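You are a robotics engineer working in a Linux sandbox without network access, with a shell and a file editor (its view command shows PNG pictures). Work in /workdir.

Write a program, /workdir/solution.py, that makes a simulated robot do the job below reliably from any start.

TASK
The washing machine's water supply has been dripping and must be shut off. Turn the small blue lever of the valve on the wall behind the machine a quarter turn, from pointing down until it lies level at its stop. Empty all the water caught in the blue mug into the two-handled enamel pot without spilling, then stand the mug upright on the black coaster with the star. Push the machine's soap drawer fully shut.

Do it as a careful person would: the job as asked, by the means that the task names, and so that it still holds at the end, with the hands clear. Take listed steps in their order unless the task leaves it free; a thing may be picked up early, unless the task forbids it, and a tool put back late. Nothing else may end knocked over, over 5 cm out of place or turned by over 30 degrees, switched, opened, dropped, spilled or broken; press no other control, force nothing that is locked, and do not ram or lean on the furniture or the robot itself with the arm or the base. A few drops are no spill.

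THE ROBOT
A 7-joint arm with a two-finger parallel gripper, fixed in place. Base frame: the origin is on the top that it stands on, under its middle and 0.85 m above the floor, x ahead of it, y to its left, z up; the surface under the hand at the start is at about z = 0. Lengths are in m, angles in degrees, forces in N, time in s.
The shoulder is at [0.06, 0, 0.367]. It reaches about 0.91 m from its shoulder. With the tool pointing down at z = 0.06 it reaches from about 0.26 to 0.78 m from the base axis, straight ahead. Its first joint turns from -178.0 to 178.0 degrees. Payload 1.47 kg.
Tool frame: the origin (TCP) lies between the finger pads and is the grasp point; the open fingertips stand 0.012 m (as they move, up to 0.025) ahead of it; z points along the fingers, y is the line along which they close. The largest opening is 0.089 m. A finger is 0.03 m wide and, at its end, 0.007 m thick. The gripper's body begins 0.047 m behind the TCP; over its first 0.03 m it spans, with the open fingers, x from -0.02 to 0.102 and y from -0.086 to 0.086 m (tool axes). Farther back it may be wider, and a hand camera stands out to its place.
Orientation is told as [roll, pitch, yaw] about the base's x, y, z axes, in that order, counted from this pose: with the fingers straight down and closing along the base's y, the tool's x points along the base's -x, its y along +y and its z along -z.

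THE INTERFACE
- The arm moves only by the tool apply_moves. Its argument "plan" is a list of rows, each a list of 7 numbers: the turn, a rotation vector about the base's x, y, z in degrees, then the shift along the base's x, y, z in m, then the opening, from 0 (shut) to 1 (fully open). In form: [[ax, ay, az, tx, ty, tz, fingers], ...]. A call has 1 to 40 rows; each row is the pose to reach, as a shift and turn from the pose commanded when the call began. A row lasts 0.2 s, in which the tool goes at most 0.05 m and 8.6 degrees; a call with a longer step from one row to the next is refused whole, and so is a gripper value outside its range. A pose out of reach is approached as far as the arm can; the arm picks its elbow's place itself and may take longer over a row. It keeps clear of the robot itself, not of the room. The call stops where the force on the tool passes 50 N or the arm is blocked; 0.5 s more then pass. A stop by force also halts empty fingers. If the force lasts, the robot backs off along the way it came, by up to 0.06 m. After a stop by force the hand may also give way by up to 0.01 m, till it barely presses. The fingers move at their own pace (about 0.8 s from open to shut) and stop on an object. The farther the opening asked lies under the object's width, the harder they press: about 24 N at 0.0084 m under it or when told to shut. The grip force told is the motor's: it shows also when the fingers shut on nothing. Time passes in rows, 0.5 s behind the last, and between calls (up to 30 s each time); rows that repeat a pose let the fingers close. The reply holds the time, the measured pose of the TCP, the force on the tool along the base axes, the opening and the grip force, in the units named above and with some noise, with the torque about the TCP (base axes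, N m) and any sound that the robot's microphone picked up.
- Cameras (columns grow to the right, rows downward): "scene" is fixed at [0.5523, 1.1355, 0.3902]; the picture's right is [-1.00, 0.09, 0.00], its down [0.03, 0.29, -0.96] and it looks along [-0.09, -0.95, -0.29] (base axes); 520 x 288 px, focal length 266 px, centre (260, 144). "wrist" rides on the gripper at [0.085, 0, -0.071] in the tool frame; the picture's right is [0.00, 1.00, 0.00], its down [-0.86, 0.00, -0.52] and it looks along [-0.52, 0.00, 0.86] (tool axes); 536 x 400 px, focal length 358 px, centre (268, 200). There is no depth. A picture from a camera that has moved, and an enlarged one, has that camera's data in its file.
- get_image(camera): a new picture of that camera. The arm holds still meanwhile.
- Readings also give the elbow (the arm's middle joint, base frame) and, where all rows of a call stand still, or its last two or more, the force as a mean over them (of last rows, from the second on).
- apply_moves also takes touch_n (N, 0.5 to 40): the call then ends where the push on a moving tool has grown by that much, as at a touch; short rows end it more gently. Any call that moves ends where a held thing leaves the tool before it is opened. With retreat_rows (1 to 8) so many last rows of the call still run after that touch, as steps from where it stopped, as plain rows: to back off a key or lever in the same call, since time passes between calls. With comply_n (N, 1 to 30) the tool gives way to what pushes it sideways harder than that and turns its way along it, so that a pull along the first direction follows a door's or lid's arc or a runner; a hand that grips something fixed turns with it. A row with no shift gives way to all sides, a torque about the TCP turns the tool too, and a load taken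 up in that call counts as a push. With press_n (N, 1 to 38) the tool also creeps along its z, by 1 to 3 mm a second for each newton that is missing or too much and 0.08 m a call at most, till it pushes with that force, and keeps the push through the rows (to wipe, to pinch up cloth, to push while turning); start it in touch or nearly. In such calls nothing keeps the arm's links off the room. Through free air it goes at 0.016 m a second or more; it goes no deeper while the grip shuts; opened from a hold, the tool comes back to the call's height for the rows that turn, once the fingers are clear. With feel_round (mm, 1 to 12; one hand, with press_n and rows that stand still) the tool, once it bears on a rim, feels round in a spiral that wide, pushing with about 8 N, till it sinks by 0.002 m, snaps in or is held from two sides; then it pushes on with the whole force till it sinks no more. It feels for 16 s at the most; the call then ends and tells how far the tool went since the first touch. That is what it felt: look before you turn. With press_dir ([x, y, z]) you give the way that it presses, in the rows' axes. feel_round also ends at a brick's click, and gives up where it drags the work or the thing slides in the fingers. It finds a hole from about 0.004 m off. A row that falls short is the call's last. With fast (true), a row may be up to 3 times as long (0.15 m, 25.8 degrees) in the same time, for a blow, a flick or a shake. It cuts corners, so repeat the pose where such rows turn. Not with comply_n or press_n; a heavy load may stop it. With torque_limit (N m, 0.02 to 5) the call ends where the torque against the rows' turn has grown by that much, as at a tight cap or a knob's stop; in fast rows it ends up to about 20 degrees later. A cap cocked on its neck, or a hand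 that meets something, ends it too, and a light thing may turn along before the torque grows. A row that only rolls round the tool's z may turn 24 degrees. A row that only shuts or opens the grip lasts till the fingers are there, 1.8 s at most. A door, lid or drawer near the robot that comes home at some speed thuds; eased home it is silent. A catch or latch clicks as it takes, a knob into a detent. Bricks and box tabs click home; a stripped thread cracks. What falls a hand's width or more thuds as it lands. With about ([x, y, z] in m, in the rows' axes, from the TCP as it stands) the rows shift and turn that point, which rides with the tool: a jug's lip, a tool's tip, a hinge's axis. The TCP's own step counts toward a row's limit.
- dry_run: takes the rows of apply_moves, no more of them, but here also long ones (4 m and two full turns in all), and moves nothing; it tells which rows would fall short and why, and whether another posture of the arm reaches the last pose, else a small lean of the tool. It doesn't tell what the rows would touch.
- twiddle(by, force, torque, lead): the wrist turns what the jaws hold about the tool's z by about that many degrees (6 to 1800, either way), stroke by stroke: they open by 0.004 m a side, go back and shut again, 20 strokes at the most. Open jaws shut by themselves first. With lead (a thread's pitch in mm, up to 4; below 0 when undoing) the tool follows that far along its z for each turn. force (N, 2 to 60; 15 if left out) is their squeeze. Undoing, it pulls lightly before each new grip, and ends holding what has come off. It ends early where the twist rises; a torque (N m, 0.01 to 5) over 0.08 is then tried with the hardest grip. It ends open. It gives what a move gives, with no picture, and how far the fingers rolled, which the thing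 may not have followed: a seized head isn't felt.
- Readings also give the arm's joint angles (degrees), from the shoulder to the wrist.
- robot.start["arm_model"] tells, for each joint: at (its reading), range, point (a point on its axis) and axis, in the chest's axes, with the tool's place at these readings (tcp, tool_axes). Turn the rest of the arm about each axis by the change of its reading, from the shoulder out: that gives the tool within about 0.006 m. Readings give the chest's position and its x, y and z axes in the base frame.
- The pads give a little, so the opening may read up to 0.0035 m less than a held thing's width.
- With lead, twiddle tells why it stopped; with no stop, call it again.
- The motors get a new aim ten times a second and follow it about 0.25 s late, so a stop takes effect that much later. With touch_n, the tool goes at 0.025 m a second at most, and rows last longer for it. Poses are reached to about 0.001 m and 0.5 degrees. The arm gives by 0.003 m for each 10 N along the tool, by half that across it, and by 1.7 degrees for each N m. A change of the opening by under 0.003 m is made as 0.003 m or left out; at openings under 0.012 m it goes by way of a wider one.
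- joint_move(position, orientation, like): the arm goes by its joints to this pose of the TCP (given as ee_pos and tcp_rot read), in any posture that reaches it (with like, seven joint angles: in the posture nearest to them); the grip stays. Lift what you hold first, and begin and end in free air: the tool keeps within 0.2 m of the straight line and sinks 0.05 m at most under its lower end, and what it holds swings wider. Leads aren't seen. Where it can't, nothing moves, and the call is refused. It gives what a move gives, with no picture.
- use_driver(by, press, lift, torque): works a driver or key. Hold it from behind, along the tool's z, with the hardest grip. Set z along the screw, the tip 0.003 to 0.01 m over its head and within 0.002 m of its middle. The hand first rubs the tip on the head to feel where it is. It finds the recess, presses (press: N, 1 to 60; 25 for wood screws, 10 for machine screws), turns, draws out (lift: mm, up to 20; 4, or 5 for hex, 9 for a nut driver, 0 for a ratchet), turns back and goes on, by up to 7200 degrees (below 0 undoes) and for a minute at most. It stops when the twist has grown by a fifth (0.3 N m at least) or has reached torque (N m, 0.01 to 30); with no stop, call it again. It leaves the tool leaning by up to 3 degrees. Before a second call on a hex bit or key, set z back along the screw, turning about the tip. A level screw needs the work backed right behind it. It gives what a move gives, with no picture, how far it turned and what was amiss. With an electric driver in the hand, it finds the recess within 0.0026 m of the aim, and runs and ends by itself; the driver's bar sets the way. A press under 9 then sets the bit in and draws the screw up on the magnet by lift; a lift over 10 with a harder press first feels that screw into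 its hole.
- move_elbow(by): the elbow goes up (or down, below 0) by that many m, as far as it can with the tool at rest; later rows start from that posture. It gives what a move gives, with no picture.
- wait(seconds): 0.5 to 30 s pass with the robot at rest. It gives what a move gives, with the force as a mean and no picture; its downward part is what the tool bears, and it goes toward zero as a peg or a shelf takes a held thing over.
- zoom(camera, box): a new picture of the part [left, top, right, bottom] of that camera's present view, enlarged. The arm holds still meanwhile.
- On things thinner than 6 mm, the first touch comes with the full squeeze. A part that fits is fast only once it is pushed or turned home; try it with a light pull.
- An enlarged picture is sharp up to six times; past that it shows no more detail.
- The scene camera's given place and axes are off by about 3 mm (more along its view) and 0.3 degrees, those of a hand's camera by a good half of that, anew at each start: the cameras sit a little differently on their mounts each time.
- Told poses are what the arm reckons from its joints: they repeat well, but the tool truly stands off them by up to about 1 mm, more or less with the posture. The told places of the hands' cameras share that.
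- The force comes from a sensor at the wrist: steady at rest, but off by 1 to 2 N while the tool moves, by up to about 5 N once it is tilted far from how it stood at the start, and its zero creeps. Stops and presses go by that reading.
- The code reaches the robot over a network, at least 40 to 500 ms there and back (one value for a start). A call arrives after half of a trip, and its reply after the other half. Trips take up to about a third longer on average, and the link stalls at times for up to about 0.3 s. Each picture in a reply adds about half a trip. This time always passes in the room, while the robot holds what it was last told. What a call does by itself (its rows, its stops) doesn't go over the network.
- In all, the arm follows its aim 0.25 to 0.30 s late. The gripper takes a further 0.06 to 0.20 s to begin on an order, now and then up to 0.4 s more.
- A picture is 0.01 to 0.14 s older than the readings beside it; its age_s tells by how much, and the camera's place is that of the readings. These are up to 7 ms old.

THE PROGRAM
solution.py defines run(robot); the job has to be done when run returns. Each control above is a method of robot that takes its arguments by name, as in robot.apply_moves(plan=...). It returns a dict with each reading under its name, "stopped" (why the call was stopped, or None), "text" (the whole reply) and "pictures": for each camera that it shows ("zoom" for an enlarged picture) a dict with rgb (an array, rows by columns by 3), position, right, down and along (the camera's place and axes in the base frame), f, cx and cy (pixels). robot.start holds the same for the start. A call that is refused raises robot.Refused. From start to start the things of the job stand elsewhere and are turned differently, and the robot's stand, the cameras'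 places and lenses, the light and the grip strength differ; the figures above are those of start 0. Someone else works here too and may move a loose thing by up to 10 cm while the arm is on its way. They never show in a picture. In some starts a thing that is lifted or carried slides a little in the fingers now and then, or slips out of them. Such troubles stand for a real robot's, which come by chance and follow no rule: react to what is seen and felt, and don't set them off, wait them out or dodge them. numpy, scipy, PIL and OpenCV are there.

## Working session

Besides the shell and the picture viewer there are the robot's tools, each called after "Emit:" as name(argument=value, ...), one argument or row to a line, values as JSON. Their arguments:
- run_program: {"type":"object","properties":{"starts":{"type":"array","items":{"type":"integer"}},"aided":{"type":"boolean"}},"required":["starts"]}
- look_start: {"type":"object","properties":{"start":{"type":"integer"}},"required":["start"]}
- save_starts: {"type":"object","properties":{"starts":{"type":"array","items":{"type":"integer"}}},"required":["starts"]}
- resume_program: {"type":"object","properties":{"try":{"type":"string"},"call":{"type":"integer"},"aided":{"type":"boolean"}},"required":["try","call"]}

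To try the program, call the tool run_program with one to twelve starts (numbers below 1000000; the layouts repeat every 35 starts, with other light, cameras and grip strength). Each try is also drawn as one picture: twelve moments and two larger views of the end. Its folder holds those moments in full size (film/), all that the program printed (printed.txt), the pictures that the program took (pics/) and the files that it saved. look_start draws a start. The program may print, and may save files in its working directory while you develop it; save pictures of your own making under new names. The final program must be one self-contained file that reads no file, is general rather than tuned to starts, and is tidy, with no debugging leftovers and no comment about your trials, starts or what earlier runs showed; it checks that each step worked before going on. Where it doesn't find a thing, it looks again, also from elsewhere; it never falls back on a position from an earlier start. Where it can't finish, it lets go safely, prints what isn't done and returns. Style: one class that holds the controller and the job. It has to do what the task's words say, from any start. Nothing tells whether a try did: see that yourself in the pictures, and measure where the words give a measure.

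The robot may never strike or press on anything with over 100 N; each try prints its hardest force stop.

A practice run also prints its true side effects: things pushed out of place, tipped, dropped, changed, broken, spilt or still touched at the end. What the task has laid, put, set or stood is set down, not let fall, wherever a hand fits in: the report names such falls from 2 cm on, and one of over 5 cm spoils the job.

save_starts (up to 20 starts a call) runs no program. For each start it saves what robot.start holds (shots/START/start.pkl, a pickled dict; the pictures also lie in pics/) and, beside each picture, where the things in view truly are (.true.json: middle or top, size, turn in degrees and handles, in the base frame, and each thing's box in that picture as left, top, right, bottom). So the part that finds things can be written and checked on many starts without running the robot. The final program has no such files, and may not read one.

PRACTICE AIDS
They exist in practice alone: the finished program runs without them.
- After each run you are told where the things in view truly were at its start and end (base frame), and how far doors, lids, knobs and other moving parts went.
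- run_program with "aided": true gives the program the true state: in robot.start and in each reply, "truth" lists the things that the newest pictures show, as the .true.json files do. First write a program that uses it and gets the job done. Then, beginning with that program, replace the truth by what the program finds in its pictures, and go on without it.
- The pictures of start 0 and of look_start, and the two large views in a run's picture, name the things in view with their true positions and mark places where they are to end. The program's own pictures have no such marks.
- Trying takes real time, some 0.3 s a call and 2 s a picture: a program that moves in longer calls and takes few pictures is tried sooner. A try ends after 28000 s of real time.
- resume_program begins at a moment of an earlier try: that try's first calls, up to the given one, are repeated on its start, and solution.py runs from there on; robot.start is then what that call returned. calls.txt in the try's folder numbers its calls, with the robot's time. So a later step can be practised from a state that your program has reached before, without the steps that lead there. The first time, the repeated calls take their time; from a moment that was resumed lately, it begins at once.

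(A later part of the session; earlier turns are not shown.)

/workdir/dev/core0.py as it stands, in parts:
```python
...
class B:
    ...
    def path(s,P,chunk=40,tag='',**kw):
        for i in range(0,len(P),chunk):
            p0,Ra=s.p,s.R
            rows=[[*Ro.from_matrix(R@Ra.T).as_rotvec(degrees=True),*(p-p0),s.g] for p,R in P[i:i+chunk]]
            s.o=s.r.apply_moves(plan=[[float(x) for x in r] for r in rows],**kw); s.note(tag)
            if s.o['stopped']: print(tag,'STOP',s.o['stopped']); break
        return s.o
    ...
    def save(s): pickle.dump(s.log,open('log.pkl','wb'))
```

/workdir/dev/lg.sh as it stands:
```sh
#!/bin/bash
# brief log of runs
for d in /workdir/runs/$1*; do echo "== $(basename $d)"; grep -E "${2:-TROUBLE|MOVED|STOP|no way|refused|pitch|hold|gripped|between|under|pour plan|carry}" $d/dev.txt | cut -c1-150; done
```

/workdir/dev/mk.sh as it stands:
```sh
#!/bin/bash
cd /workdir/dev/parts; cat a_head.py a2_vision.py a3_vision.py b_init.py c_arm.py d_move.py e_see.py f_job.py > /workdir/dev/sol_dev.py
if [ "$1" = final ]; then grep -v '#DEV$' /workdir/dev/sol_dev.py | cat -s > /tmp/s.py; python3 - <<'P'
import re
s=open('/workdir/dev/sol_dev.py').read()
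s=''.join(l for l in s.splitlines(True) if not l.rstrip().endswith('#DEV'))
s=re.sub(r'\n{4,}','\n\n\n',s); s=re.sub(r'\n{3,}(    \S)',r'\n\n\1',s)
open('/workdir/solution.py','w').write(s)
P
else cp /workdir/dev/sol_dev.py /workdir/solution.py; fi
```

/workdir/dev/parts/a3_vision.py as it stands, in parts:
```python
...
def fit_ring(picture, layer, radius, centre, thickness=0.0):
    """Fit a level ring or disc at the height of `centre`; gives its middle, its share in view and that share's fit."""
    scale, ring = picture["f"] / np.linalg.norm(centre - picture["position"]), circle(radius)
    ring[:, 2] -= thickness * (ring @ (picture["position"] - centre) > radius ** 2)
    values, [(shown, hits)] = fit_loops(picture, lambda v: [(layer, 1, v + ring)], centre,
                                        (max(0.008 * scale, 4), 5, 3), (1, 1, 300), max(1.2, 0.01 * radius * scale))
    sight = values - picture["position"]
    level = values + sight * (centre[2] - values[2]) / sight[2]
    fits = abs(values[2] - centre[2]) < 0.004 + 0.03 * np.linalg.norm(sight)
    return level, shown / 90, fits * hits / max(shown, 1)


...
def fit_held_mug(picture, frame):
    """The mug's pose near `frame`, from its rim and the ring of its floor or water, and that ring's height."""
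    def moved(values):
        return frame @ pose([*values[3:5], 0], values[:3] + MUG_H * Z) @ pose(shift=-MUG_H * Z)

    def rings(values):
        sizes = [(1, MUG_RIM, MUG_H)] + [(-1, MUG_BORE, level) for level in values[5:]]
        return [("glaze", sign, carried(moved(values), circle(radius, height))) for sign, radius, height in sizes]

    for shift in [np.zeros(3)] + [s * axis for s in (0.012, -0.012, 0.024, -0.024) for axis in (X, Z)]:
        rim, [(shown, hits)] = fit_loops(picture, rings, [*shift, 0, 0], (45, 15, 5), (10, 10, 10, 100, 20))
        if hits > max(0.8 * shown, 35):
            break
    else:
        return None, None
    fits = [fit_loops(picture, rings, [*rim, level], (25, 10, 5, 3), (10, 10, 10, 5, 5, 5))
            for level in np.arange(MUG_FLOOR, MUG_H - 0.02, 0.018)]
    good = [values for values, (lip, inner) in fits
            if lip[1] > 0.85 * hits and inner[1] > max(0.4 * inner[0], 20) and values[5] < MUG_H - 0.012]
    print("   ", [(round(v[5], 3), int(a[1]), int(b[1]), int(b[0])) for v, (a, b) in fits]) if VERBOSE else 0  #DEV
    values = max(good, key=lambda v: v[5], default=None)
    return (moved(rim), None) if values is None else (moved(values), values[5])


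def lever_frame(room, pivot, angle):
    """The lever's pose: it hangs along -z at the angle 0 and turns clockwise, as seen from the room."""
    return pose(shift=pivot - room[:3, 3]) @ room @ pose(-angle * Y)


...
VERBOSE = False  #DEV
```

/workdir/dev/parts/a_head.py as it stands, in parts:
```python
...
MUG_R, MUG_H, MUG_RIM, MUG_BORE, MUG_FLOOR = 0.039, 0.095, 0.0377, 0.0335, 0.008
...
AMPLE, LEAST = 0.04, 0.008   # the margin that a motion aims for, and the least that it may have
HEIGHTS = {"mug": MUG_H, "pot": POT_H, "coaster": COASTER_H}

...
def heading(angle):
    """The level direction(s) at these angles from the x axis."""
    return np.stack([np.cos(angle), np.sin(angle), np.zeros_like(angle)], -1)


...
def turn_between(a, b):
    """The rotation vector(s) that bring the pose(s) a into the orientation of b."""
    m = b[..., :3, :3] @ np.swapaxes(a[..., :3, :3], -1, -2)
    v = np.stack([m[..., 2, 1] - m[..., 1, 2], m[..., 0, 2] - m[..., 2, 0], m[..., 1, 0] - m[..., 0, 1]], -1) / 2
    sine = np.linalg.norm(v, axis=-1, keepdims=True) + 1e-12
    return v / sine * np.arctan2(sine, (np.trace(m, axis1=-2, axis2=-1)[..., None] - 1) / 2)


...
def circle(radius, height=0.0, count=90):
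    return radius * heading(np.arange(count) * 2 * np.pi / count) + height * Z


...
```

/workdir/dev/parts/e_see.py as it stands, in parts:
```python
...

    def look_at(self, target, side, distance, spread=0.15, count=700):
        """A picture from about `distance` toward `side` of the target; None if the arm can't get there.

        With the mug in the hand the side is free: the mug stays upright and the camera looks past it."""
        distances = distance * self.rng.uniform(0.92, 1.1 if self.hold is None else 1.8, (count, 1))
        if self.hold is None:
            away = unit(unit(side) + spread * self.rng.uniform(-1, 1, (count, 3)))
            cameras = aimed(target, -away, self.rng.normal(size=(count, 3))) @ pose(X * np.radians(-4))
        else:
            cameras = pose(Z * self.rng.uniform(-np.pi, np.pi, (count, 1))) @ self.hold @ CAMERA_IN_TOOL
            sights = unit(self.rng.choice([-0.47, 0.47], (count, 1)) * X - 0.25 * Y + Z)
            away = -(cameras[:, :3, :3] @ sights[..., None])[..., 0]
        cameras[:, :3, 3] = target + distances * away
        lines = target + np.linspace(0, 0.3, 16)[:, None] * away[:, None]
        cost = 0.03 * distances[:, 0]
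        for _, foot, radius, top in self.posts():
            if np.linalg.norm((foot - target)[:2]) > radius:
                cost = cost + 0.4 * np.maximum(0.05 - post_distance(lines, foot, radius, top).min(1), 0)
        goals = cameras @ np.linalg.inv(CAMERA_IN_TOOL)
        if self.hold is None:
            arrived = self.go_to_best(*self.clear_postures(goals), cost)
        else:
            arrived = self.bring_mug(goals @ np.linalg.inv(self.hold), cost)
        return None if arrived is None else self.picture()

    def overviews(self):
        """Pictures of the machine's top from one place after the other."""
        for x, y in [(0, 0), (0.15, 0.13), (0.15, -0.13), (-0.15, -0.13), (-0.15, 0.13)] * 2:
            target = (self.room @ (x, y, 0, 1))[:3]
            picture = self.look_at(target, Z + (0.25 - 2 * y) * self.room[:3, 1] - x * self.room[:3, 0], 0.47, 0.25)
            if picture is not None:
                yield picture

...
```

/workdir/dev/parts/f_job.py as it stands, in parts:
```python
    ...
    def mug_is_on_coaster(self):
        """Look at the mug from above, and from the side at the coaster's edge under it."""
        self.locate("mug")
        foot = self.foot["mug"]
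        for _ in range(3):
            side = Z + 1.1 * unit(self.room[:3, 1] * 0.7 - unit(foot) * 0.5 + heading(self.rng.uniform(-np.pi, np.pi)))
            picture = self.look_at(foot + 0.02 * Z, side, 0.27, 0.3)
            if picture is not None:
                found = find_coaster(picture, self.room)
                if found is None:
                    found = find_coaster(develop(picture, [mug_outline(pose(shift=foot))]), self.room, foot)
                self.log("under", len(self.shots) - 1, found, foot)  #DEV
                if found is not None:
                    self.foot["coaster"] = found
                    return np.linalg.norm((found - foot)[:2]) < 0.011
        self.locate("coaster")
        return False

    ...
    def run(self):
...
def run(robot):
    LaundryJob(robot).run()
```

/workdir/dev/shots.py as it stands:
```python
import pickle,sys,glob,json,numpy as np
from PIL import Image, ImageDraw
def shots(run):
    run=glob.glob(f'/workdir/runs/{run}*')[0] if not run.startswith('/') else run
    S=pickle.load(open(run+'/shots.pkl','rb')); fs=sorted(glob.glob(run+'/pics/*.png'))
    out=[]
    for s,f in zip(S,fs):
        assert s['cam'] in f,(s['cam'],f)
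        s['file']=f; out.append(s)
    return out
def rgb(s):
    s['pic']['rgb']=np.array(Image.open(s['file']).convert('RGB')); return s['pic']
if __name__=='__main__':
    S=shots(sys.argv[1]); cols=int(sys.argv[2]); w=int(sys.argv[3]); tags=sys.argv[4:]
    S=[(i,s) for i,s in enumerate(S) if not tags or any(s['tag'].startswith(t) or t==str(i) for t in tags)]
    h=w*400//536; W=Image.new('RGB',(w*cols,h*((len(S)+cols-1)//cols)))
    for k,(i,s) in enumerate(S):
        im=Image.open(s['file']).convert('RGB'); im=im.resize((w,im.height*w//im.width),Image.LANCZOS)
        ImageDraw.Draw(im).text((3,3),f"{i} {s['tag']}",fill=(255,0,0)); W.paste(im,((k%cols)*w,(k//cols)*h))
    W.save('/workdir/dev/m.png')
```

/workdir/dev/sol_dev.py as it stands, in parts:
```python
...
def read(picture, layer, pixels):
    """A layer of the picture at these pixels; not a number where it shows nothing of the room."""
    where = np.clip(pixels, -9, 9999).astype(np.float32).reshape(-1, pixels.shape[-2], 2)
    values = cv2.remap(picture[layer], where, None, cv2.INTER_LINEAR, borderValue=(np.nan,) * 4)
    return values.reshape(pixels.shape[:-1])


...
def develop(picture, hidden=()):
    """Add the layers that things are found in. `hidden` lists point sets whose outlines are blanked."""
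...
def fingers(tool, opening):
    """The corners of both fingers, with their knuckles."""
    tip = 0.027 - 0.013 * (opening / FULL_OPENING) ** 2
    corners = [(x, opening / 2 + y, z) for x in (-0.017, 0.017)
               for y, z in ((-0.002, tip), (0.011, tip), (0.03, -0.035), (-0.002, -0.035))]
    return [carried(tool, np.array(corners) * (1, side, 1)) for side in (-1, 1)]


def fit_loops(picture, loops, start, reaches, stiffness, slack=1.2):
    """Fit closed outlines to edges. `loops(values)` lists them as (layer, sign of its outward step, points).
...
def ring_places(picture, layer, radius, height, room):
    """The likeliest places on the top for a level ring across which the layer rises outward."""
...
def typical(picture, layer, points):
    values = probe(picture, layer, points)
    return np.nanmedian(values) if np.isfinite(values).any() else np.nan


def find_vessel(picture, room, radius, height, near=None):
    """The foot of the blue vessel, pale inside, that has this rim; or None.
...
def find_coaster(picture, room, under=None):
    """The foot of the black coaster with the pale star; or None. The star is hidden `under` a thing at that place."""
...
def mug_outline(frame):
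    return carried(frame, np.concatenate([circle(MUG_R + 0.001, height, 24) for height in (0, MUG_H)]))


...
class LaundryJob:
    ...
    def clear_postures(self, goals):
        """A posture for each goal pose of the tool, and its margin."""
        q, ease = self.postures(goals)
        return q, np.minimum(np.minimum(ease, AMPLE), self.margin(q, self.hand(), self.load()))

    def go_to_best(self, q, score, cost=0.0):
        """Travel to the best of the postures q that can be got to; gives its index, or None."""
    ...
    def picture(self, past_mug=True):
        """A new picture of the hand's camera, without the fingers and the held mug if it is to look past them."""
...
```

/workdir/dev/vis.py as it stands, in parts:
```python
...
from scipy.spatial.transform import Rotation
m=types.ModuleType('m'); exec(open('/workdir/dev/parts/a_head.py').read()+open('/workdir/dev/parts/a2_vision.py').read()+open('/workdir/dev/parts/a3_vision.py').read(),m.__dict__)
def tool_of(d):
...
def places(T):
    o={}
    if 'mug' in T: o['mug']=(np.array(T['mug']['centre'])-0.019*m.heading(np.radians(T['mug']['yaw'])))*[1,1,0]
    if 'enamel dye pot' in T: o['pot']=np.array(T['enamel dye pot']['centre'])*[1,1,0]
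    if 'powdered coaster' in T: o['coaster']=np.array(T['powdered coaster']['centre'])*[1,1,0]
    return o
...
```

View /workdir/dev/m.png

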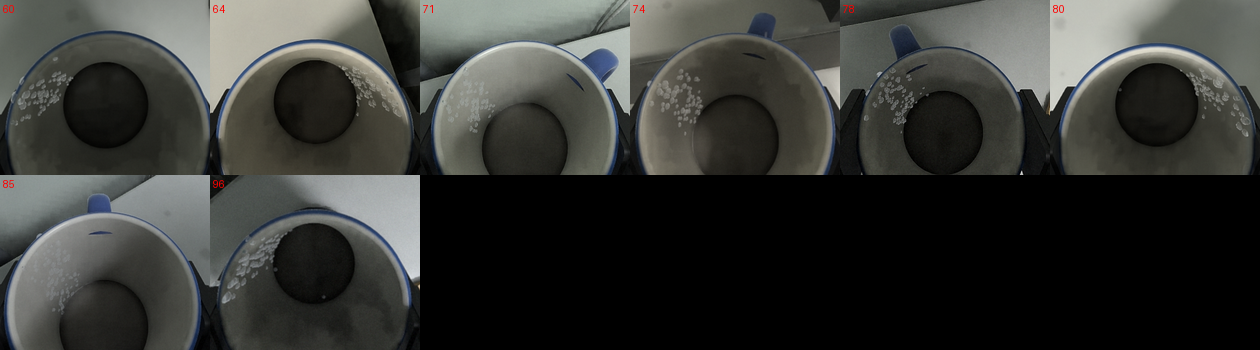

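```bash
cd /workdir/dev; export OMP_NUM_THREADS=1; ./lg.sh 015_start71 'hold'; python3 shots.py 015_start60 4 320 24 26 28 30 32 36 41 55; cp m.png m1.png
cat > t_x.py <<'P'
import sys; sys.path.insert(0,'/workdir/dev')
import shots, sol_dev as m, numpy as np
np.set_printoptions(precision=4,suppress=True)
m.VERBOSE=True
S=shots.shots(sys.argv[1])
for i in map(int,sys.argv[2:]):
    s=S[i]; p=m.develop(shots.rgb(s), m.fingers(s['tool'],s['opening']))
    print(i); print(m.find_vessel(p,s['room'],m.MUG_RIM,m.MUG_H+m.COASTER_H/2))
P
python3 t_x.py 015_start60 24 26 28 30 32 36 41 55
```

```text
== 015_start71
   81 hold 13 [ 0.     -0.001   0.0003] [-0.1  0.1 -0. ] 0.031 0.0771
   84 hold 14 [ 0.0003  0.0001 -0.0002] [ 0.1 -0.1 -0. ] 0.0304 0.0771
   91 hold 15 [-0.0003 -0.0002  0.0002] [-0.1  0.2  0. ] 0.0305 0.0771
   96 hold 17 [-0.0007  0.0009  0.0001] [ 2.1 -2.  -0. ] 0.0335 0.0771
  102 hold 19 [-0.0003 -0.0004 -0.0005] [-0.9  4.5 -0. ] None 0.0771
  109 hold 20 [-0.0001  0.0007 -0.0006] [-1.  -2.7  0. ] 0.0088 0.0771
  116 hold 21 [-0.0001  0.0004  0.0005] [-0.3 -0.5  0. ] 0.0069 0.0771
  128 hold 22 [ 0.0013 -0.0018  0.0003] [0.1 0.2 0. ] 0.0081 0.0771
  144 hold 24 [-0.0007  0.0001 -0.0019] [2.8 2.3 0. ] 0.0228 0.0771
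  147 hold 25 [-0.0009  0.0005 -0.0001] [-0.  -0.1 -0. ] 0.0228 0.0771
24
    [ 0.15   -0.5228  0.099 ] 1.00 0.00 -0.08
    [ 0.053  -0.4397  0.099 ] 1.00 0.00 -0.51
    [ 0.2229 -0.504   0.099 ] 1.00 0.28 0.01
    [ 0.1522 -0.4501  0.099 ] 0.93 0.19 -0.00
    [ 0.3265 -0.48    0.099 ] 0.10 1.00 nan
None
26
    [ 0.052  -0.4473  0.099 ] 0.89 1.00 -0.52
    [ 0.1508 -0.5223  0.099 ] 1.00 0.00 -0.09
    [ 0.3756 -0.4617  0.099 ] 0.21 0.00 nan
    [ 0.2285 -0.4959  0.099 ] 1.00 0.00 0.00
    [ 0.1597 -0.4447  0.099 ] 1.00 0.14 -0.00
None
28
    [ 0.1499 -0.5215  0.099 ] 1.00 0.00 -0.07
    [ 0.0715 -0.4681  0.099 ] 1.00 0.00 -0.52
    [ 0.2267 -0.5058  0.099 ] 1.00 0.22 0.01
    [ 0.2327 -0.5346  0.099 ] 1.00 0.00 0.01
    [ 0.1661 -0.4448  0.099 ] 0.92 0.14 -0.00
None
30
    [ 0.0536 -0.463   0.099 ] 1.00 0.00 -0.52
    [ 0.1501 -0.5204  0.099 ] 1.00 0.00 -0.07
    [ 0.2259 -0.5073  0.099 ] 1.00 0.00 0.00
    [ 0.325  -0.4756  0.099 ] 0.31 0.43 0.05
    [ 0.3755 -0.4608  0.099 ] 0.21 0.00 nan
None
32
    [ 0.1502 -0.523   0.099 ] 1.00 1.00 -0.07
    [ 0.0466 -0.437   0.099 ] 1.00 0.00 -0.51
    [ 0.2257 -0.4971  0.099 ] 1.00 0.17 0.00
    [ 0.3304 -0.4898  0.099 ] 0.29 0.54 0.05
    [ 0.1493 -0.449   0.099 ] 0.90 0.16 -0.01
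[ 0.1502 -0.523   0.    ]
36
    [ 0.0694 -0.4513  0.099 ] 1.00 0.00 -0.52
    [ 0.1483 -0.5244  0.099 ] 1.00 0.00 -0.08
    [ 0.2384 -0.5033  0.099 ] 1.00 0.22 0.01
    [ 0.3739 -0.4642  0.099 ] 0.21 0.00 nan
    [ 0.2221 -0.5105  0.099 ] 1.00 0.23 0.01
None
41
    [ 0.0435 -0.454   0.099 ] 1.00 0.00 -0.51
    [ 0.1499 -0.5225  0.099 ] 1.00 0.00 -0.10
    [ 0.3229 -0.4609  0.099 ] 0.24 0.55 0.05
    [ 0.2155 -0.5137  0.099 ] 1.00 0.22 0.00
    [ 0.158  -0.4451  0.099 ] 1.00 0.12 -0.00
None
55
    [ 0.1509 -0.5233  0.099 ] 1.00 1.00 -0.08
    [ 0.0412 -0.4253  0.099 ] 0.74 0.00 -0.52
    [ 0.2243 -0.4965  0.099 ] 1.00 0.22 0.01
    [ 0.3246 -0.4763  0.099 ] 0.33 0.47 0.05
    [ 0.1497 -0.4492  0.099 ] 0.91 0.22 0.00
[ 0.1509 -0.5233  0.    ]
```

View /workdir/dev/m1.png

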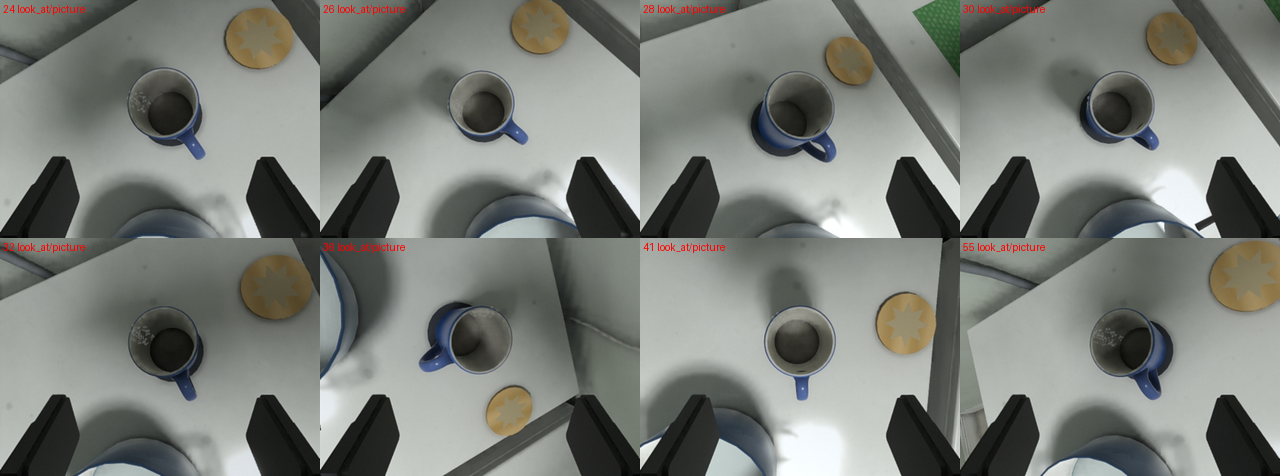

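```bash
cd /workdir/dev; export OMP_NUM_THREADS=1; cat t_ves.py; ls ../runs | wc -l; ls ../runs | tr '\n' ' '
```

```text
import sys,glob,pickle; sys.path.insert(0,'/workdir/dev')
from vis import *
from multiprocessing import Pool
def one(run):
    out=[]; S=SH.shots(run); R=S[-1]['room']
    for i,s in enumerate(S):
        if s['cam']!='wrist' or 'measure_hold' in s['tag'] or not s['truth']: continue
        hid=m.fingers(s['tool'],s['opening'])
        if s['hold'] is not None: hid.append(m.mug_outline(s['tool']@np.linalg.inv(s['hold'])))
        p=m.develop(SH.rgb(s),hid); T=places(s['truth'])
        for n,r,h in (('pot',m.POT_RIM,m.POT_H),('mug',m.MUG_RIM,m.MUG_H+0.004)):
            if n=='mug' and s['hold'] is not None or n not in T: continue
            pl=m.ring_places(p,'glaze',r,h,R)+([T[n]+h*m.Z, T[n]+h*m.Z+(0.04,0.02,0), T[n]+h*m.Z+(-0.03,-0.06,0)] if n=='pot' else [])
            for k,place in enumerate(pl):
                rim,shown,hits=m.fit_ring(p,'glaze',r,place)
                if shown>0.12 and hits>0.8-0.25*shown and np.linalg.norm(rim-place)<0.015:
                    wall=np.concatenate([rim+m.circle(r+0.001,-d) for d in (0,0.003,0.02)])
                    inner=m.typical(p,'blue',rim+m.circle(0.8*r))
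                    c=m.typical(p,'blue',wall,90)-np.fmax(inner,0)
                    band=np.stack([m.probe(p,'blue',rim+m.circle(r+d,-e)) for d,e in ((0,0),(0.0007,0),(0.0014,0),(0.002,0.003),(0.001,0.02))])
                    c2=np.nanpercentile(np.nanmax(band,0),75)-inner
                    out.append((run[14:],i,n,k,np.linalg.norm((rim-T[n])[:2]),shown,hits,c,c2,inner))
    return out
if __name__=='__main__':
    O=sum(Pool(2).map(one,glob.glob('/workdir/runs/01[023]_*')),[]); pickle.dump(O,open('/tmp/ves.pkl','wb'))
    for n in ('pot','mug'):
        A=np.array([o[4:] for o in O if o[2]==n]); t=A[:,0]<0.02
        print(n,'true',t.sum(),'c pct',np.nanpercentile(A[t,3],[0,2,10,50]).round(2),'c2',np.nanpercentile(A[t,4],[0,2,10,50]).round(2),'inner',np.nanpercentile(A[t,5],[0,50,100]).round(2))
        F=[o for o in O if o[2]==n and o[4]>=0.02 and (o[5]>0.3 or o[3]>=5)]; print(' false',len(F))
        for o in sorted(F,key=lambda o:-np.nan_to_num(o[8]))[:10]: print('  ',o[:4],np.round(o[4:],2))
38
002_start1 004_start2 004_start7 005_start1 005_start11 005_start7 006_start32 007_start32 008_start1 009_start0 009_start11 009_start20 009_start29 009_start32 009_start5 010_start0 011_start12 012_start12 012_start18 012_start32 012_start33 013_start42 013_start48 013_start51 013_start54 013_start57 013_start60 013_start63 013_start66 014_start60 015_start60 015_start64 015_start71 015_start74 015_start78 015_start80 015_start85 015_start96 
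```

```bash
cd /workdir/dev; export OMP_NUM_THREADS=1; cat > t_h2.py <<'P'
import sys,glob,pickle; sys.path.insert(0,'/workdir/dev')
from vis import *
from multiprocessing import Pool
def fit(picture, layer, radius, centre, thickness=0.0):
    scale, ring = picture["f"] / np.linalg.norm(centre - picture["position"]), m.circle(radius)
    ring[:, 2] -= thickness * (ring @ (picture["position"] - centre) > radius ** 2)
    values, [(shown, hits)] = m.fit_loops(picture, lambda v: [(layer, 1, v + ring)], centre,
                                        (max(0.008 * scale, 4), 5, 3), (1, 1, 300), max(1.2, 0.01 * radius * scale))
    sight = values - picture["position"]
    level = values + sight * (centre[2] - values[2]) / sight[2]
    return level, shown / 90, hits / max(shown, 1), values[2]-centre[2], np.linalg.norm(sight)
def one(run):
    out=[]; S=SH.shots(run); R=S[-1]['room']
    for i,s in enumerate(S):
        if s['cam']!='wrist' or 'measure_hold' in s['tag'] or not s['truth']: continue
        hid=m.fingers(s['tool'],s['opening'])
        if s['hold'] is not None: hid.append(m.mug_outline(s['tool']@np.linalg.inv(s['hold'])))
        p=m.develop(SH.rgb(s),hid); T=places(s['truth'])
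        for n,r,h in (('pot',m.POT_RIM,m.POT_H),('mug',m.MUG_RIM,m.MUG_H+0.004)):
            if n=='mug' and s['hold'] is not None or n not in T: continue
            for k,place in enumerate(m.ring_places(p,'glaze',r,h,R)):
                rim,shown,hits,dz,d=fit(p,'glaze',r,place)
                if shown>0.3 and hits>0.85-0.15*shown and np.linalg.norm(rim-place)<0.015 and m.typical(p,'blue',rim+m.circle(0.8*r))>-0.25:
                    out.append((run[14:],i,n,k,np.linalg.norm((rim-T[n])[:2]),shown,hits,dz,d))
    return out
if __name__=='__main__':
    O=sum(Pool(2).map(one,glob.glob('/workdir/runs/01[0235]_*')),[]); pickle.dump(O,open('/tmp/ves.pkl','wb'))
    for n in ('pot','mug'):
        A=np.array([o[4:] for o in O if o[2]==n]); t=A[:,0]<0.025
        for lo,hi in ((0,.22),(.22,.32),(.32,.42),(.42,1)):
            u=t&(A[:,4]>lo)&(A[:,4]<=hi)
            if u.any(): print(n,lo,hi,u.sum(),'dz',np.percentile(A[u,3],[0,5,50,95,100]).round(4))
        F=[o for o in O if o[2]==n and o[4]>=0.025]; print(' false',len(F))
        for o in sorted(F,key=lambda o:abs(o[7]))[:14]: print('  ',o[:4],np.round(o[4:],3))
P
time python3 t_h2.py
```

```text
pot 0 0.22 16 dz [-0.0023 -0.0018  0.0016  0.0074  0.0075]
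pot 0.22 0.32 42 dz [-0.0021 -0.0016  0.002   0.0072  0.0075]
pot 0.32 0.42 43 dz [-0.0032 -0.0013  0.0065  0.0079  0.01  ]
pot 0.42 1 27 dz [-0.0044 -0.0025  0.      0.0065  0.0074]
 false 0
mug 0 0.22 73 dz [-0.0049 -0.0042  0.002   0.0088  0.0113]
mug 0.22 0.32 91 dz [-0.0043 -0.0032  0.0057  0.0124  0.0134]
mug 0.32 0.42 44 dz [-0.0047 -0.0023  0.0054  0.0144  0.0148]
mug 0.42 1 15 dz [-0.0015 -0.0008  0.0031  0.0126  0.0143]
 false 18
   ('015_start78', 8, 'mug', 0) [ 0.168  0.667  1.    -0.04   0.233]
   ('015_start74', 31, 'mug', 3) [ 0.079  1.     0.911 -0.04   0.259]
   ('012_start33', 8, 'mug', 1) [ 0.257  1.     1.    -0.041  0.226]
   ('012_start33', 8, 'mug', 0) [ 0.257  1.     1.    -0.041  0.226]
   ('015_start85', 31, 'mug', 1) [ 0.142  0.478  1.    -0.041  0.355]
   ('015_start96', 11, 'mug', 1) [ 0.099  0.456  1.    -0.042  0.236]
   ('013_start63', 8, 'mug', 1) [ 0.394  1.     1.    -0.042  0.225]
   ('013_start63', 8, 'mug', 2) [ 0.394  1.     1.    -0.042  0.225]
   ('015_start96', 29, 'mug', 1) [ 0.125  0.644  0.983 -0.043  0.222]
   ('015_start64', 14, 'mug', 1) [ 0.104  0.567  0.922 -0.043  0.241]
   ('015_start78', 11, 'mug', 1) [ 0.103  1.     0.922 -0.043  0.268]
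   ('015_start78', 11, 'mug', 2) [ 0.103  1.     0.922 -0.043  0.268]
   ('013_start51', 11, 'mug', 2) [ 0.075  0.722  1.    -0.044  0.205]
   ('010_start0', 8, 'mug', 0) [ 0.251  0.511  1.    -0.045  0.243]
real	2m19.659s
user	4m0.232s
sys	0m4.428s
```

```bash
cd /workdir/dev; export OMP_NUM_THREADS=1; python3 - <<'P'
s=open('parts/a3_vision.py').read()
s=s.replace("fits = abs(values[2] - centre[2]) < 0.004 + 0.03 * np.linalg.norm(sight)","fits = abs(values[2] - centre[2]) < 0.018 + 0.01 * np.linalg.norm(sight)")
open('parts/a3_vision.py','w').write(s)
P
./mk.sh
cat > t_x.py <<'P'
import sys; sys.path.insert(0,'/workdir/dev')
import shots, sol_dev as m, numpy as np
np.set_printoptions(precision=4,suppress=True)
m.VERBOSE=True
S=shots.shots(sys.argv[1])
for i,s in enumerate(S):
    if not s['tag'].startswith('measure_hold'): continue
    f=s['tool']@np.linalg.inv(s['hold']); p=m.develop(shots.rgb(s))
    print(i,'tilt %.0f'%np.degrees(np.arccos(f[2,2])),end=' '); m.fit_held_mug(p,f)
P
python3 t_x.py 015_start71 | sed 's/np.float64//g'; python3 t_x.py 015_start85| sed 's/np.float64//g'; python3 shots.py 015_start71 4 320 measure_hold
```

```text
13 tilt 0     [((0.031), 63, 37, 65), ((0.03), 63, 41, 65), ((0.031), 63, 37, 65), ((0.031), 63, 37, 65)]
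14 tilt 0     [((0.03), 63, 42, 65), ((0.03), 63, 42, 65), ((0.03), 63, 42, 65), ((0.03), 63, 42, 65)]
15 tilt 0     [((0.03), 63, 61, 65), ((0.03), 63, 61, 65), ((0.03), 63, 61, 65), ((0.03), 63, 61, 65)]
17 tilt 20     [((0.034), 61, 47, 67), ((0.033), 60, 47, 67), ((0.033), 61, 47, 67), ((0.033), 61, 47, 67)]
19 tilt 45     [((0.014), 63, 26, 65), ((0.021), 63, 19, 63), ((0.036), 40, 30, 73), ((0.052), 45, 32, 70)]
20 tilt 80     [((0.006), 62, 41, 65), ((0.009), 63, 41, 65), ((0.009), 63, 41, 65), ((0.049), 49, 8, 71)]
21 tilt 115     [((0.007), 63, 65, 65), ((0.007), 62, 64, 65), ((0.007), 62, 64, 65), ((0.04), 51, 10, 81)]
22 tilt 1     [((0.008), 63, 45, 65), ((0.008), 63, 45, 65), ((0.008), 63, 45, 65), ((0.008), 63, 45, 65)]
24 tilt 0     [((0.008), 62, 64, 65), ((0.008), 63, 64, 65), ((0.008), 62, 63, 65), ((0.023), 63, 32, 63)]
25 tilt 0     [((0.008), 62, 59, 65), ((0.008), 62, 59, 65), ((0.008), 62, 59, 65), ((0.023), 63, 30, 63)]
13 tilt 0     [((0.031), 60, 38, 61), ((0.031), 63, 38, 61), ((0.031), 61, 38, 61), ((0.031), 63, 37, 61)]
14 tilt 0     [((0.031), 61, 37, 61), ((0.031), 61, 38, 61), ((0.031), 61, 38, 61), ((0.031), 61, 38, 61)]
15 tilt 0     [((0.029), 63, 56, 61), ((0.029), 63, 56, 61), ((0.029), 62, 56, 61), ((0.029), 63, 56, 61)]
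17 tilt 20     [((0.013), 62, 20, 61), ((0.03), 49, 38, 65), ((0.03), 46, 38, 65), ((0.032), 46, 40, 65)]
19 tilt 45     [((0.017), 53, 22, 61), ((0.017), 54, 22, 61), ((0.041), 57, 24, 62), ((0.051), 38, 30, 67)]
20 tilt 80     [((-0.012), 59, 27, 63), ((0.006), 60, 34, 61), ((0.034), 46, 14, 65), ((0.034), 43, 12, 65)]
21 tilt 115     [((0.007), 58, 57, 61), ((0.007), 59, 57, 61), ((0.007), 58, 57, 61), ((0.055), 36, 15, 69)]
22 tilt 0     [((0.008), 61, 43, 61), ((0.008), 62, 42, 61), ((0.008), 61, 42, 61), ((0.008), 63, 43, 63)]
24 tilt 0     [((0.008), 62, 49, 61), ((0.008), 63, 49, 61), ((0.008), 62, 49, 61), ((0.024), 62, 11, 63)]
25 tilt 0     [((0.008), 62, 51, 61), ((0.008), 63, 51, 61), ((0.008), 63, 51, 61), ((0.011), 58, 30, 63)]
```

View /workdir/dev/m.png

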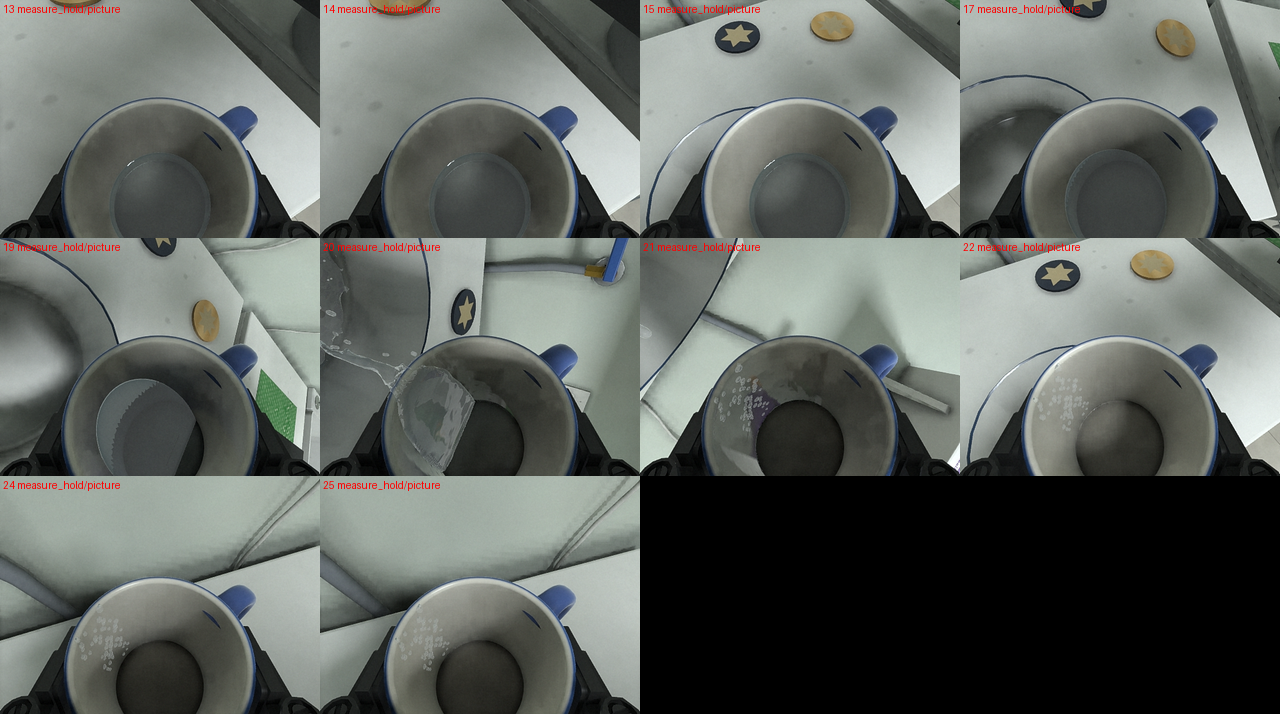

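```bash
cd /workdir/dev; export OMP_NUM_THREADS=1; python3 - <<'P'
s=open('parts/a3_vision.py').read()
old=s[s.index("    good = [values for values, (lip, inner) in fits"):s.index("def lever_frame")]
new='''    good = [(inner[1], values) for values, (lip, inner) in fits
            if lip[1] > 0.85 * hits and inner[1] > max(0.45 * inner[0], 20) and values[5] < MUG_H - 0.012]
    print("   ", [(round(v[5], 3), int(a[1]), int(b[1]), int(b[0])) for v, (a, b) in fits]) if VERBOSE else 0  #DEV
    if not good:
        return moved(rim), None
    most = max(support for support, _ in good)
    values = max((values for support, values in good if support > 0.85 * most), key=lambda v: v[5])
    return moved(values), values[5]


'''
s=s.replace(old,new)
open('parts/a3_vision.py','w').write(s)
P
./mk.sh
cat > t_x.py <<'P'
import sys,glob; sys.path.insert(0,'/workdir/dev')
import shots, sol_dev as m, numpy as np
from multiprocessing import Pool
def one(run):
    o=[run[14:]]
    for i,s in enumerate(shots.shots(run)):
        if not s['tag'].startswith('measure_hold'): continue
        f=s['tool']@np.linalg.inv(s['hold']); p=m.develop(shots.rgb(s))
        g,l=m.fit_held_mug(p,f); t=np.degrees(np.arccos(np.clip(f[2,2],-1,1)))
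        o.append(('' if t<10 else '%.0f:'%t)+('X' if g is None else ('-' if l is None else '%.0f'%(l*1e3))+'/%.0f'%np.degrees(np.linalg.norm(m.turn_between(f,g)))))
    return ' '.join(o)
if __name__=='__main__':
    print('\n'.join(Pool(2).map(one,sorted(glob.glob('/workdir/runs/'+sys.argv[1])))))
P
time python3 t_x.py '01[02345]_*'
```

```text
multiprocessing.pool.RemoteTraceback: 
"""
Traceback (most recent call last):
  File "/workdir/dev/t_x.py", line 6, in one
    for i,s in enumerate(shots.shots(run)):
                         ~~~~~~~~~~~^^^^^
  File "/workdir/dev/shots.py", line 8, in shots
    assert s['cam'] in f,(s['cam'],f)
           ^^^^^^^^^^^^^
AssertionError: ('zoom', '/workdir/runs/014_start60/pics/134_wrist.png')
"""

The above exception was the direct cause of the following exception:

Traceback (most recent call last):
  File "/workdir/dev/t_x.py", line 13, in <module>
    print('\n'.join(Pool(2).map(one,sorted(glob.glob('/workdir/runs/'+sys.argv[1])))))
                    ~~~~~~~~~~~^^^^^^^^^^^^^^^^^^^^^^^^^^^^^^^^^^^^^^^^^^^^^^^^^^^^^
AssertionError: ('zoom', '/workdir/runs/014_start60/pics/134_wrist.png')

real	0m20.964s
user	0m38.267s
sys	0m0.322s
```

```bash
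cd /workdir/dev; tail -42 ../runs/015_start96/dev.txt | cut -c1-170; echo; grep -E ' at |hop|no way|carry|pitch|plan' ../runs/015_start64/dev.txt | cut -c1-150
```

```text
  176 at margin 0.040 of 54 [ 98.  56. -76. 121.  10.  56. 118.]
  176 notice 24 mug mug [0.5346 0.0208 0.008 ] 68
  196 at margin 0.023 of 45 [ 82.  45. -98. 162. 103.  70.  81.]
  196 under 25 [0.5371 0.0198 0.    ] [0.5346 0.0208 0.008 ]
  208 hop off None [ 96.  76. -76.  45.  49.  95. 137.] [ 96.  78. -82.  45.  55.  97. 136.]
  208 at margin 0.040 of 209 [ 96.  76. -76.  45.  49.  95. 137.]
  208 drawer 26 [ 0.184  0.373 -0.025]
  218 at margin 0.036 of 118 [ 78.  75.   9.  58. -76.  68.   8.]
  230 push -0.012 1.4 N short 0.0125 False
  233 push -0.006 1.3 N short 0.0066 False
  236 push -0.003 0.1 N short 0.0037 False
  238 ['heard: click']
  239 push 0.000 0.8 N short 0.0010 True
  241 lag [ 0.0029 -0.0024  0.0002] [-3.7, 2.5, 0.3]
  242 push 0.003 3.7 N short 0.0007 True
  244 lag [ 0.005  -0.0043  0.0001] [-5.7, 3.9, 0.2]
  245 push 0.006 6.4 N short 0.0006 True
  246 lag [ 0.0071 -0.0062 -0.0001] [-6.7, 7.3, 0.3]
  248 push 0.009 9.5 N short 0.0004 True
  250 lag [ 0.0093 -0.0082 -0.0002] [-7.8, 10.1, 0.1]
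  251 push 0.012 12.0 N short 0.0004 True
  253 lag [ 0.0114 -0.0103 -0.0003] [-10.0, 11.1, 0.1]
  254 push 0.015 14.6 N short 0.0003 True
  262 at margin 0.040 of 271 [ 56.  29.  14. 106. -65.  28.  68.]
  262 drawer 27 None
  266 at margin 0.040 of 45 [ 35. -11.  -7. 148. -63.  48. 120.]
  266 notice 28 mug mug [0.5341 0.0211 0.008 ] 70
  274 hop off None [ 22.   1.  58. 133. -31.  46.  42.] [ 12.   1.  69. 133. -32.  46.  43.]
  282 hop off None [ 16.  75. 113. 112.   2.  83.   4.] [ 19.  81. 115. 111.  -4.  84.   9.]
  285 hop off None [  2.  61.  99. 117.  25.  71. -34.] [  9.  90. 109. 118.  -6.  66.  -9.]
  299 at margin 0.040 of 41 [-134.   93.   54.  149.  -49.   23.  -75.]
  299 under 29 [0.5346 0.0206 0.    ] [0.5341 0.0211 0.008 ]
  299 no way 137
  299 lever 29 None
  299 no way 132
  299 lever 29 None
  299 no way 135
  299 lever 29 None
  299 no way 150
  299 lever 29 None
  347 at margin 0.040 of 133 [  25.   69.   39.   54. -110.  103. -137.]
  347 lever 30 (array([0.7921, 0.1707, 0.2497]), np.float64(90.1))

    3 at margin 0.040 of 274 [-59.  -1.  10. 120. -30.  76. 148.]
    6 at margin 0.040 of 312 [-32.  28.   4.  86. -38.  86. 130.]
   10 at margin 0.040 of 314 [-42.  17.  -8. 107. -52.  64. 129.]
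   12 at margin 0.040 of 247 [-36.  -6.  -6. 146. -58.  74. 135.]
   26 at margin 0.040 of 266 [-145.  -98.   99.  138.   15.   37.  150.]
   39 at margin 0.040 of 132 [-92.  30.  35. 104.  95. -47.  93.]
   47 hop off None [-65.  52.   1.  85.  50. -18.  64.] [-63.  52.  -2.  87.  45. -18.  71.]
   48 hop off None [-59.  58. -14.  88.  26. -10.  55.] [-58.  58. -16.  89.  19. -10.  64.]
   54 at margin 0.040 of 72 [-20.  60. -60. 104. -58.  34.  32.]
   88 at margin 0.040 of 227 [ -2.  78. -80. 113. -65.  14. 120.]
   96 at margin 0.040 of 115 [-34.  50. -41. 105. -38.  23. 110.]
   99 at margin 0.040 of 255 [-18.  16. -34. 106. -22.  68.  99.]
  102 hop off None [-21.  -1. -44. 142. -38.  70. 124.] [ -8.  -2. -57. 142. -39.  71. 124.]
  102 at margin 0.040 of 84 [-21.  -1. -44. 142. -38.  70. 124.]
  107 hop off None [-18.  -2. -41. 142. -24.  73. 117.] [-12.  -2. -47. 142. -24.  73. 117.]
  109 hop off None [-16.  -0. -39. 143. -11.  75. 112.] [ -5.   0. -50. 143. -10.  75. 111.]
  121 at margin 0.022 of 215 [ 23.  48. -82. 159.  32.  34.  85.]
  121 pitch 56.0 handle -149.0
  131 pour plan 0.022 [0.23 0.05 0.14 0.62 0.77 0.13 0.87 0.04]
  167 carry 771 0.027
  173 carry 0 -1.0
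  173 carry 0 -0.0147
  173 carry 0 -1.0
  173 carry 0 -0.0061
  173 carry 0 -1.0
  188 at margin 0.016 of 34 [-53.  53. -39.  96.  94.  32. -87.]
  225 hop off None [-45.  55. -24.  73. 123. -30. -80.] [-43.  56. -29.  72. 130. -28. -85.]
  226 hop off None [-50.  53. -20.  70. 128. -41. -82.] [-48.  55. -25.  69. 134. -40. -85.]
  228 at margin 0.040 of 54 [-52.  53. -12.  71. 133. -50. -87.]
  232 hop off None [-30.  64. -32.  67. 117. -21. -37.] [-29.  66. -36.  65. 127. -20. -44.]
  242 at margin 0.039 of 96 [ -7.  91. -84. 114.  95.  53.  91.]
  248 at margin 0.040 of 387 [ 39.  80. -94. 101.  58.  83.  99.]
  256 at margin 0.040 of 735 [ 24.  89. -59.  70.  14.  60. -26.]
  298 at margin 0.040 of 418 [ 48.  44. -71. 131.  56.  16.  -1.]
  302 at margin 0.040 of 55 [ -6.  70. -74. 110.  50.  27.  15.]
  305 at margin 0.040 of 105 [ -8.  73. -69. 106.  42.  26.   9.]
  309 at margin 0.040 of 238 [-16.  61. -69. 131.   7. -38. -30.]
```

```bash
cd /workdir/dev; export OMP_NUM_THREADS=1; python3 - <<'P'
s=open('parts/e_see.py').read()
s=s.replace('''        """A picture from about `distance` toward `side` of the target; None if the arm can't get there.
''','''        """A picture from about `distance` toward (one of) `side` of the target; None if the arm can't get there.
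''')
s=s.replace('''            arrived = self.go_to_best(*self.clear_postures(goals), cost)
''','''            q, score = self.clear_postures(goals)
            arrived = self.go_to_best(q, score, cost + 0.0015 * ((q - self.q) ** 2).sum(1))
''')
s=s.replace("def look_at(self, target, side, distance, spread=0.15, count=700):","def look_at(self, target, side, distance, spread=0.15):")
s=s.replace("        distances = distance * self.rng","        count = VIEWS\n        distances = distance * self.rng")
s=s.replace("        count = VIEWS\n","")
a=s.index("    def look_at"); b=s.index("    def overviews")
s=s[:a]+s[a:b].replace("count","VIEWS")+s[b:]
open('parts/e_see.py','w').write(s)
s=open('parts/a_head.py').read()
s=s.replace('HEIGHTS = {','VIEWS = 700                  # how many camera poses are weighed for one look\nHEIGHTS = {')
open('parts/a_head.py','w').write(s)
s=open('parts/f_job.py').read()
old=s[s.index("        for _ in range(3):\n            side = Z + 1.1"):s.index("            if picture is not None:\n                found = find_coaster(picture, self.room)")]
new='''        for span in np.radians([360, 180, 90, 90]):
            sides = Z + 1.1 * heading(self.rng.uniform(-np.pi, np.pi) + self.rng.uniform(0, span, VIEWS))
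            picture = self.look_at(foot + 0.02 * Z, sides, 0.27)
'''
s=s.replace(old,new)
open('parts/f_job.py','w').write(s)
P
./mk.sh; time python3 t_x.py '01[0235]_*'; cat fk.sh
```

```text
010_start0 19/2 27/1 6/0 7/0 7/0
012_start12 31/0 29/1 8/1 8/0 8/0
012_start18 -/1 27/1 6/0 8/1 8/0
012_start32 30/0 30/0 29/0 6/0 8/0 7/0
012_start33 31/1 13/0 7/0 8/0 8/0
013_start42 30/0 30/0 7/3 8/0 8/0
013_start48 30/0 28/0 7/0 7/0 7/0
013_start51 31/0 29/0 7/1 8/0 8/0
013_start54 33/1 29/0 8/4 9/0 9/0
013_start57 36/3 30/2 7/5 8/0 8/0
013_start60 29/0 30/0 29/0 -/30 -/0 -/0
013_start63 30/0 28/0 7/2 7/0 7/0
013_start66 31/0 30/1 7/3 8/0 8/0
015_start60 30/0 30/0 30/0 45:-/3 80:7/2 115:8/1 8/0 8/0 8/0
015_start64 31/1 31/0 30/0 45:17/2 80:6/4 115:7/0 7/0 8/0 8/0
015_start71 31/0 30/0 30/0 20:34/3 45:-/5 80:9/3 115:7/1 8/0 8/1 8/3
015_start74 30/1 30/0 28/0 20:29/3 45:12/2 80:6/1 115:7/0 7/0 7/0 7/0
015_start78 13/0 22/0 29/2 45:47/7 80:-15/5 115:8/4 8/0 9/0 9/0
015_start80 31/0 30/0 30/0 45:26/4 80:6/5 115:7/0 8/0 7/0 7/0
015_start85 31/0 31/0 29/0 20:-/2 45:-/0 80:6/3 115:7/0 8/0 8/0 8/0
015_start96 -/1 34/0 30/0 45:12/1 80:6/1 115:6/0 7/4 7/0 7/0
#!/bin/bash
# offline run of many starts; prints only the doubtful ones
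export OMP_NUM_THREADS=1; cd /workdir/dev
(python3 -W ignore fake.py $(seq $1 2 $2) > /tmp/a.txt &  python3 -W ignore fake.py $(seq $(($1+1)) 2 $2) > /tmp/b.txt; wait); cat /tmp/a.txt /tmp/b.txt | sort -n | sed -E 's/ c[0-9]+ p[0-9]+//; s/P \[([0-9]+)[^]]*\]/P\1/; s/S \[([0-9]+)[^]]*\]/S\1/; s/ noway 0//' | grep -vE '^[0-9]+ Done\. [0-9]+s jh0 G [0-9]+ P[0-9]+ S[0-9]+ pitch \[\([^)]*\)\] pour \[.0\.0(2|19|18)[0-9]*.\] tip 0.0(1[2-9]|[234].) carry( [0-9]+:0\.0(1[2-9]|[234][0-9]))*$' | cut -c1-240
real	0m18.962s
user	0m33.376s
sys	0m0.238s
```

```bash
cd /workdir/dev; export OMP_NUM_THREADS=1; cat > t_y.py <<'P'
import sys; sys.path.insert(0,'/workdir/dev')
import shots, sol_dev as m, numpy as np
from PIL import Image
m.VERBOSE=True; ims=[]
for a in sys.argv[1:]:
    run,k=a.split(':'); s=[s for s in shots.shots(run) if s['tag'].startswith('measure_hold')][int(k)]
    f=s['tool']@np.linalg.inv(s['hold']); p=m.develop(shots.rgb(s))
    print(a,end=' '); m.fit_held_mug(p,f); ims.append(Image.fromarray((255*(p['rgb']/255.)**0.6).astype('uint8')).crop((88,100,448,400)).resize((300,250)))
W=Image.new('RGB',(300*len(ims),250))
for k,im in enumerate(ims): W.paste(im,(300*k,0))
W.save('m.png')
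P
python3 t_y.py 015_start78:0 015_start78:1 012_start33:1 015_start96:0 | sed 's/np.float64//g'; ./lg.sh 015_start78 hold | head -3
```

```text
015_start78:0     [((0.013), 58, 53, 73), ((0.021), 59, 36, 71), ((0.021), 59, 35, 71), ((0.054), 57, 16, 68)]
015_start78:1     [((0.021), 59, 42, 71), ((0.022), 59, 40, 71), ((0.022), 59, 44, 71), ((0.055), 61, 8, 65)]
012_start33:1     [((0.013), 56, 43, 90), ((0.013), 57, 43, 90), ((0.013), 56, 43, 90), ((0.013), 57, 43, 90)]
015_start96:0     [((0.017), 55, 37, 90), ((0.017), 55, 38, 90), ((0.038), 55, 39, 90), ((0.058), 50, 17, 75)]
== 015_start78
   89 hold 13 [-0.0013  0.0017  0.0038] [-1.5  0.1  0. ] 0.0209 0.0785
   92 hold 14 [ 0.0005  0.0001 -0.0002] [ 0. -0.  0.] 0.0219 0.0785
```

View /workdir/dev/m.png

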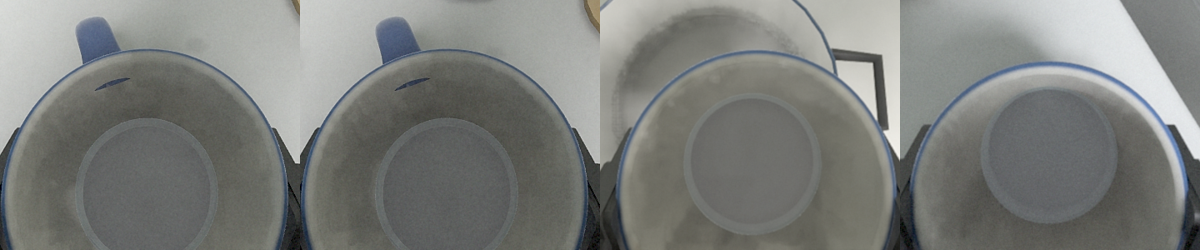

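```bash
cd /workdir/dev; export OMP_NUM_THREADS=1; sed -i 's/if support > 0.85 \* most/if support > 0.65 * most/' parts/a3_vision.py; ./mk.sh; python3 t_x.py '01[0235]_*' | awk '{print $1,$2,$3,$4,$(NF-2),$(NF-1),$NF}' | tr '\n' ';'; echo; time ./fk.sh 0 11
```

```text
010_start0 19/2 27/1 6/0 6/0 7/0 7/0;012_start12 31/0 29/1 8/1 8/1 8/0 8/0;012_start18 -/1 27/1 6/0 6/0 8/1 8/0;012_start32 30/0 30/0 29/0 6/0 8/0 7/0;012_start33 31/1 13/0 7/0 7/0 8/0 8/0;013_start42 30/0 30/0 7/3 7/3 8/0 8/0;013_start48 30/0 28/0 7/0 7/0 7/0 7/0;013_start51 31/0 29/0 7/1 7/1 8/0 8/0;013_start54 33/1 29/0 8/4 8/4 9/0 9/0;013_start57 36/3 30/2 7/5 7/5 8/0 8/0;013_start60 29/0 30/0 29/0 -/30 -/0 -/0;013_start63 30/0 28/0 7/2 7/2 7/0 7/0;013_start66 31/0 30/1 7/3 7/3 8/0 8/0;015_start60 30/0 30/0 30/0 8/0 8/0 8/0;015_start64 31/1 31/0 30/0 7/0 8/0 8/0;015_start71 31/0 30/0 30/0 8/0 8/1 8/3;015_start74 30/1 30/0 28/0 7/0 7/0 7/0;015_start78 21/2 22/0 29/2 8/0 9/0 9/0;015_start80 31/0 30/0 30/0 8/0 7/0 7/0;015_start85 31/0 31/0 29/0 8/0 8/0 8/0;015_start96 -/1 34/0 30/0 7/4 7/0 7/0;
real	0m48.742s
user	1m31.368s
sys	0m1.443s
```

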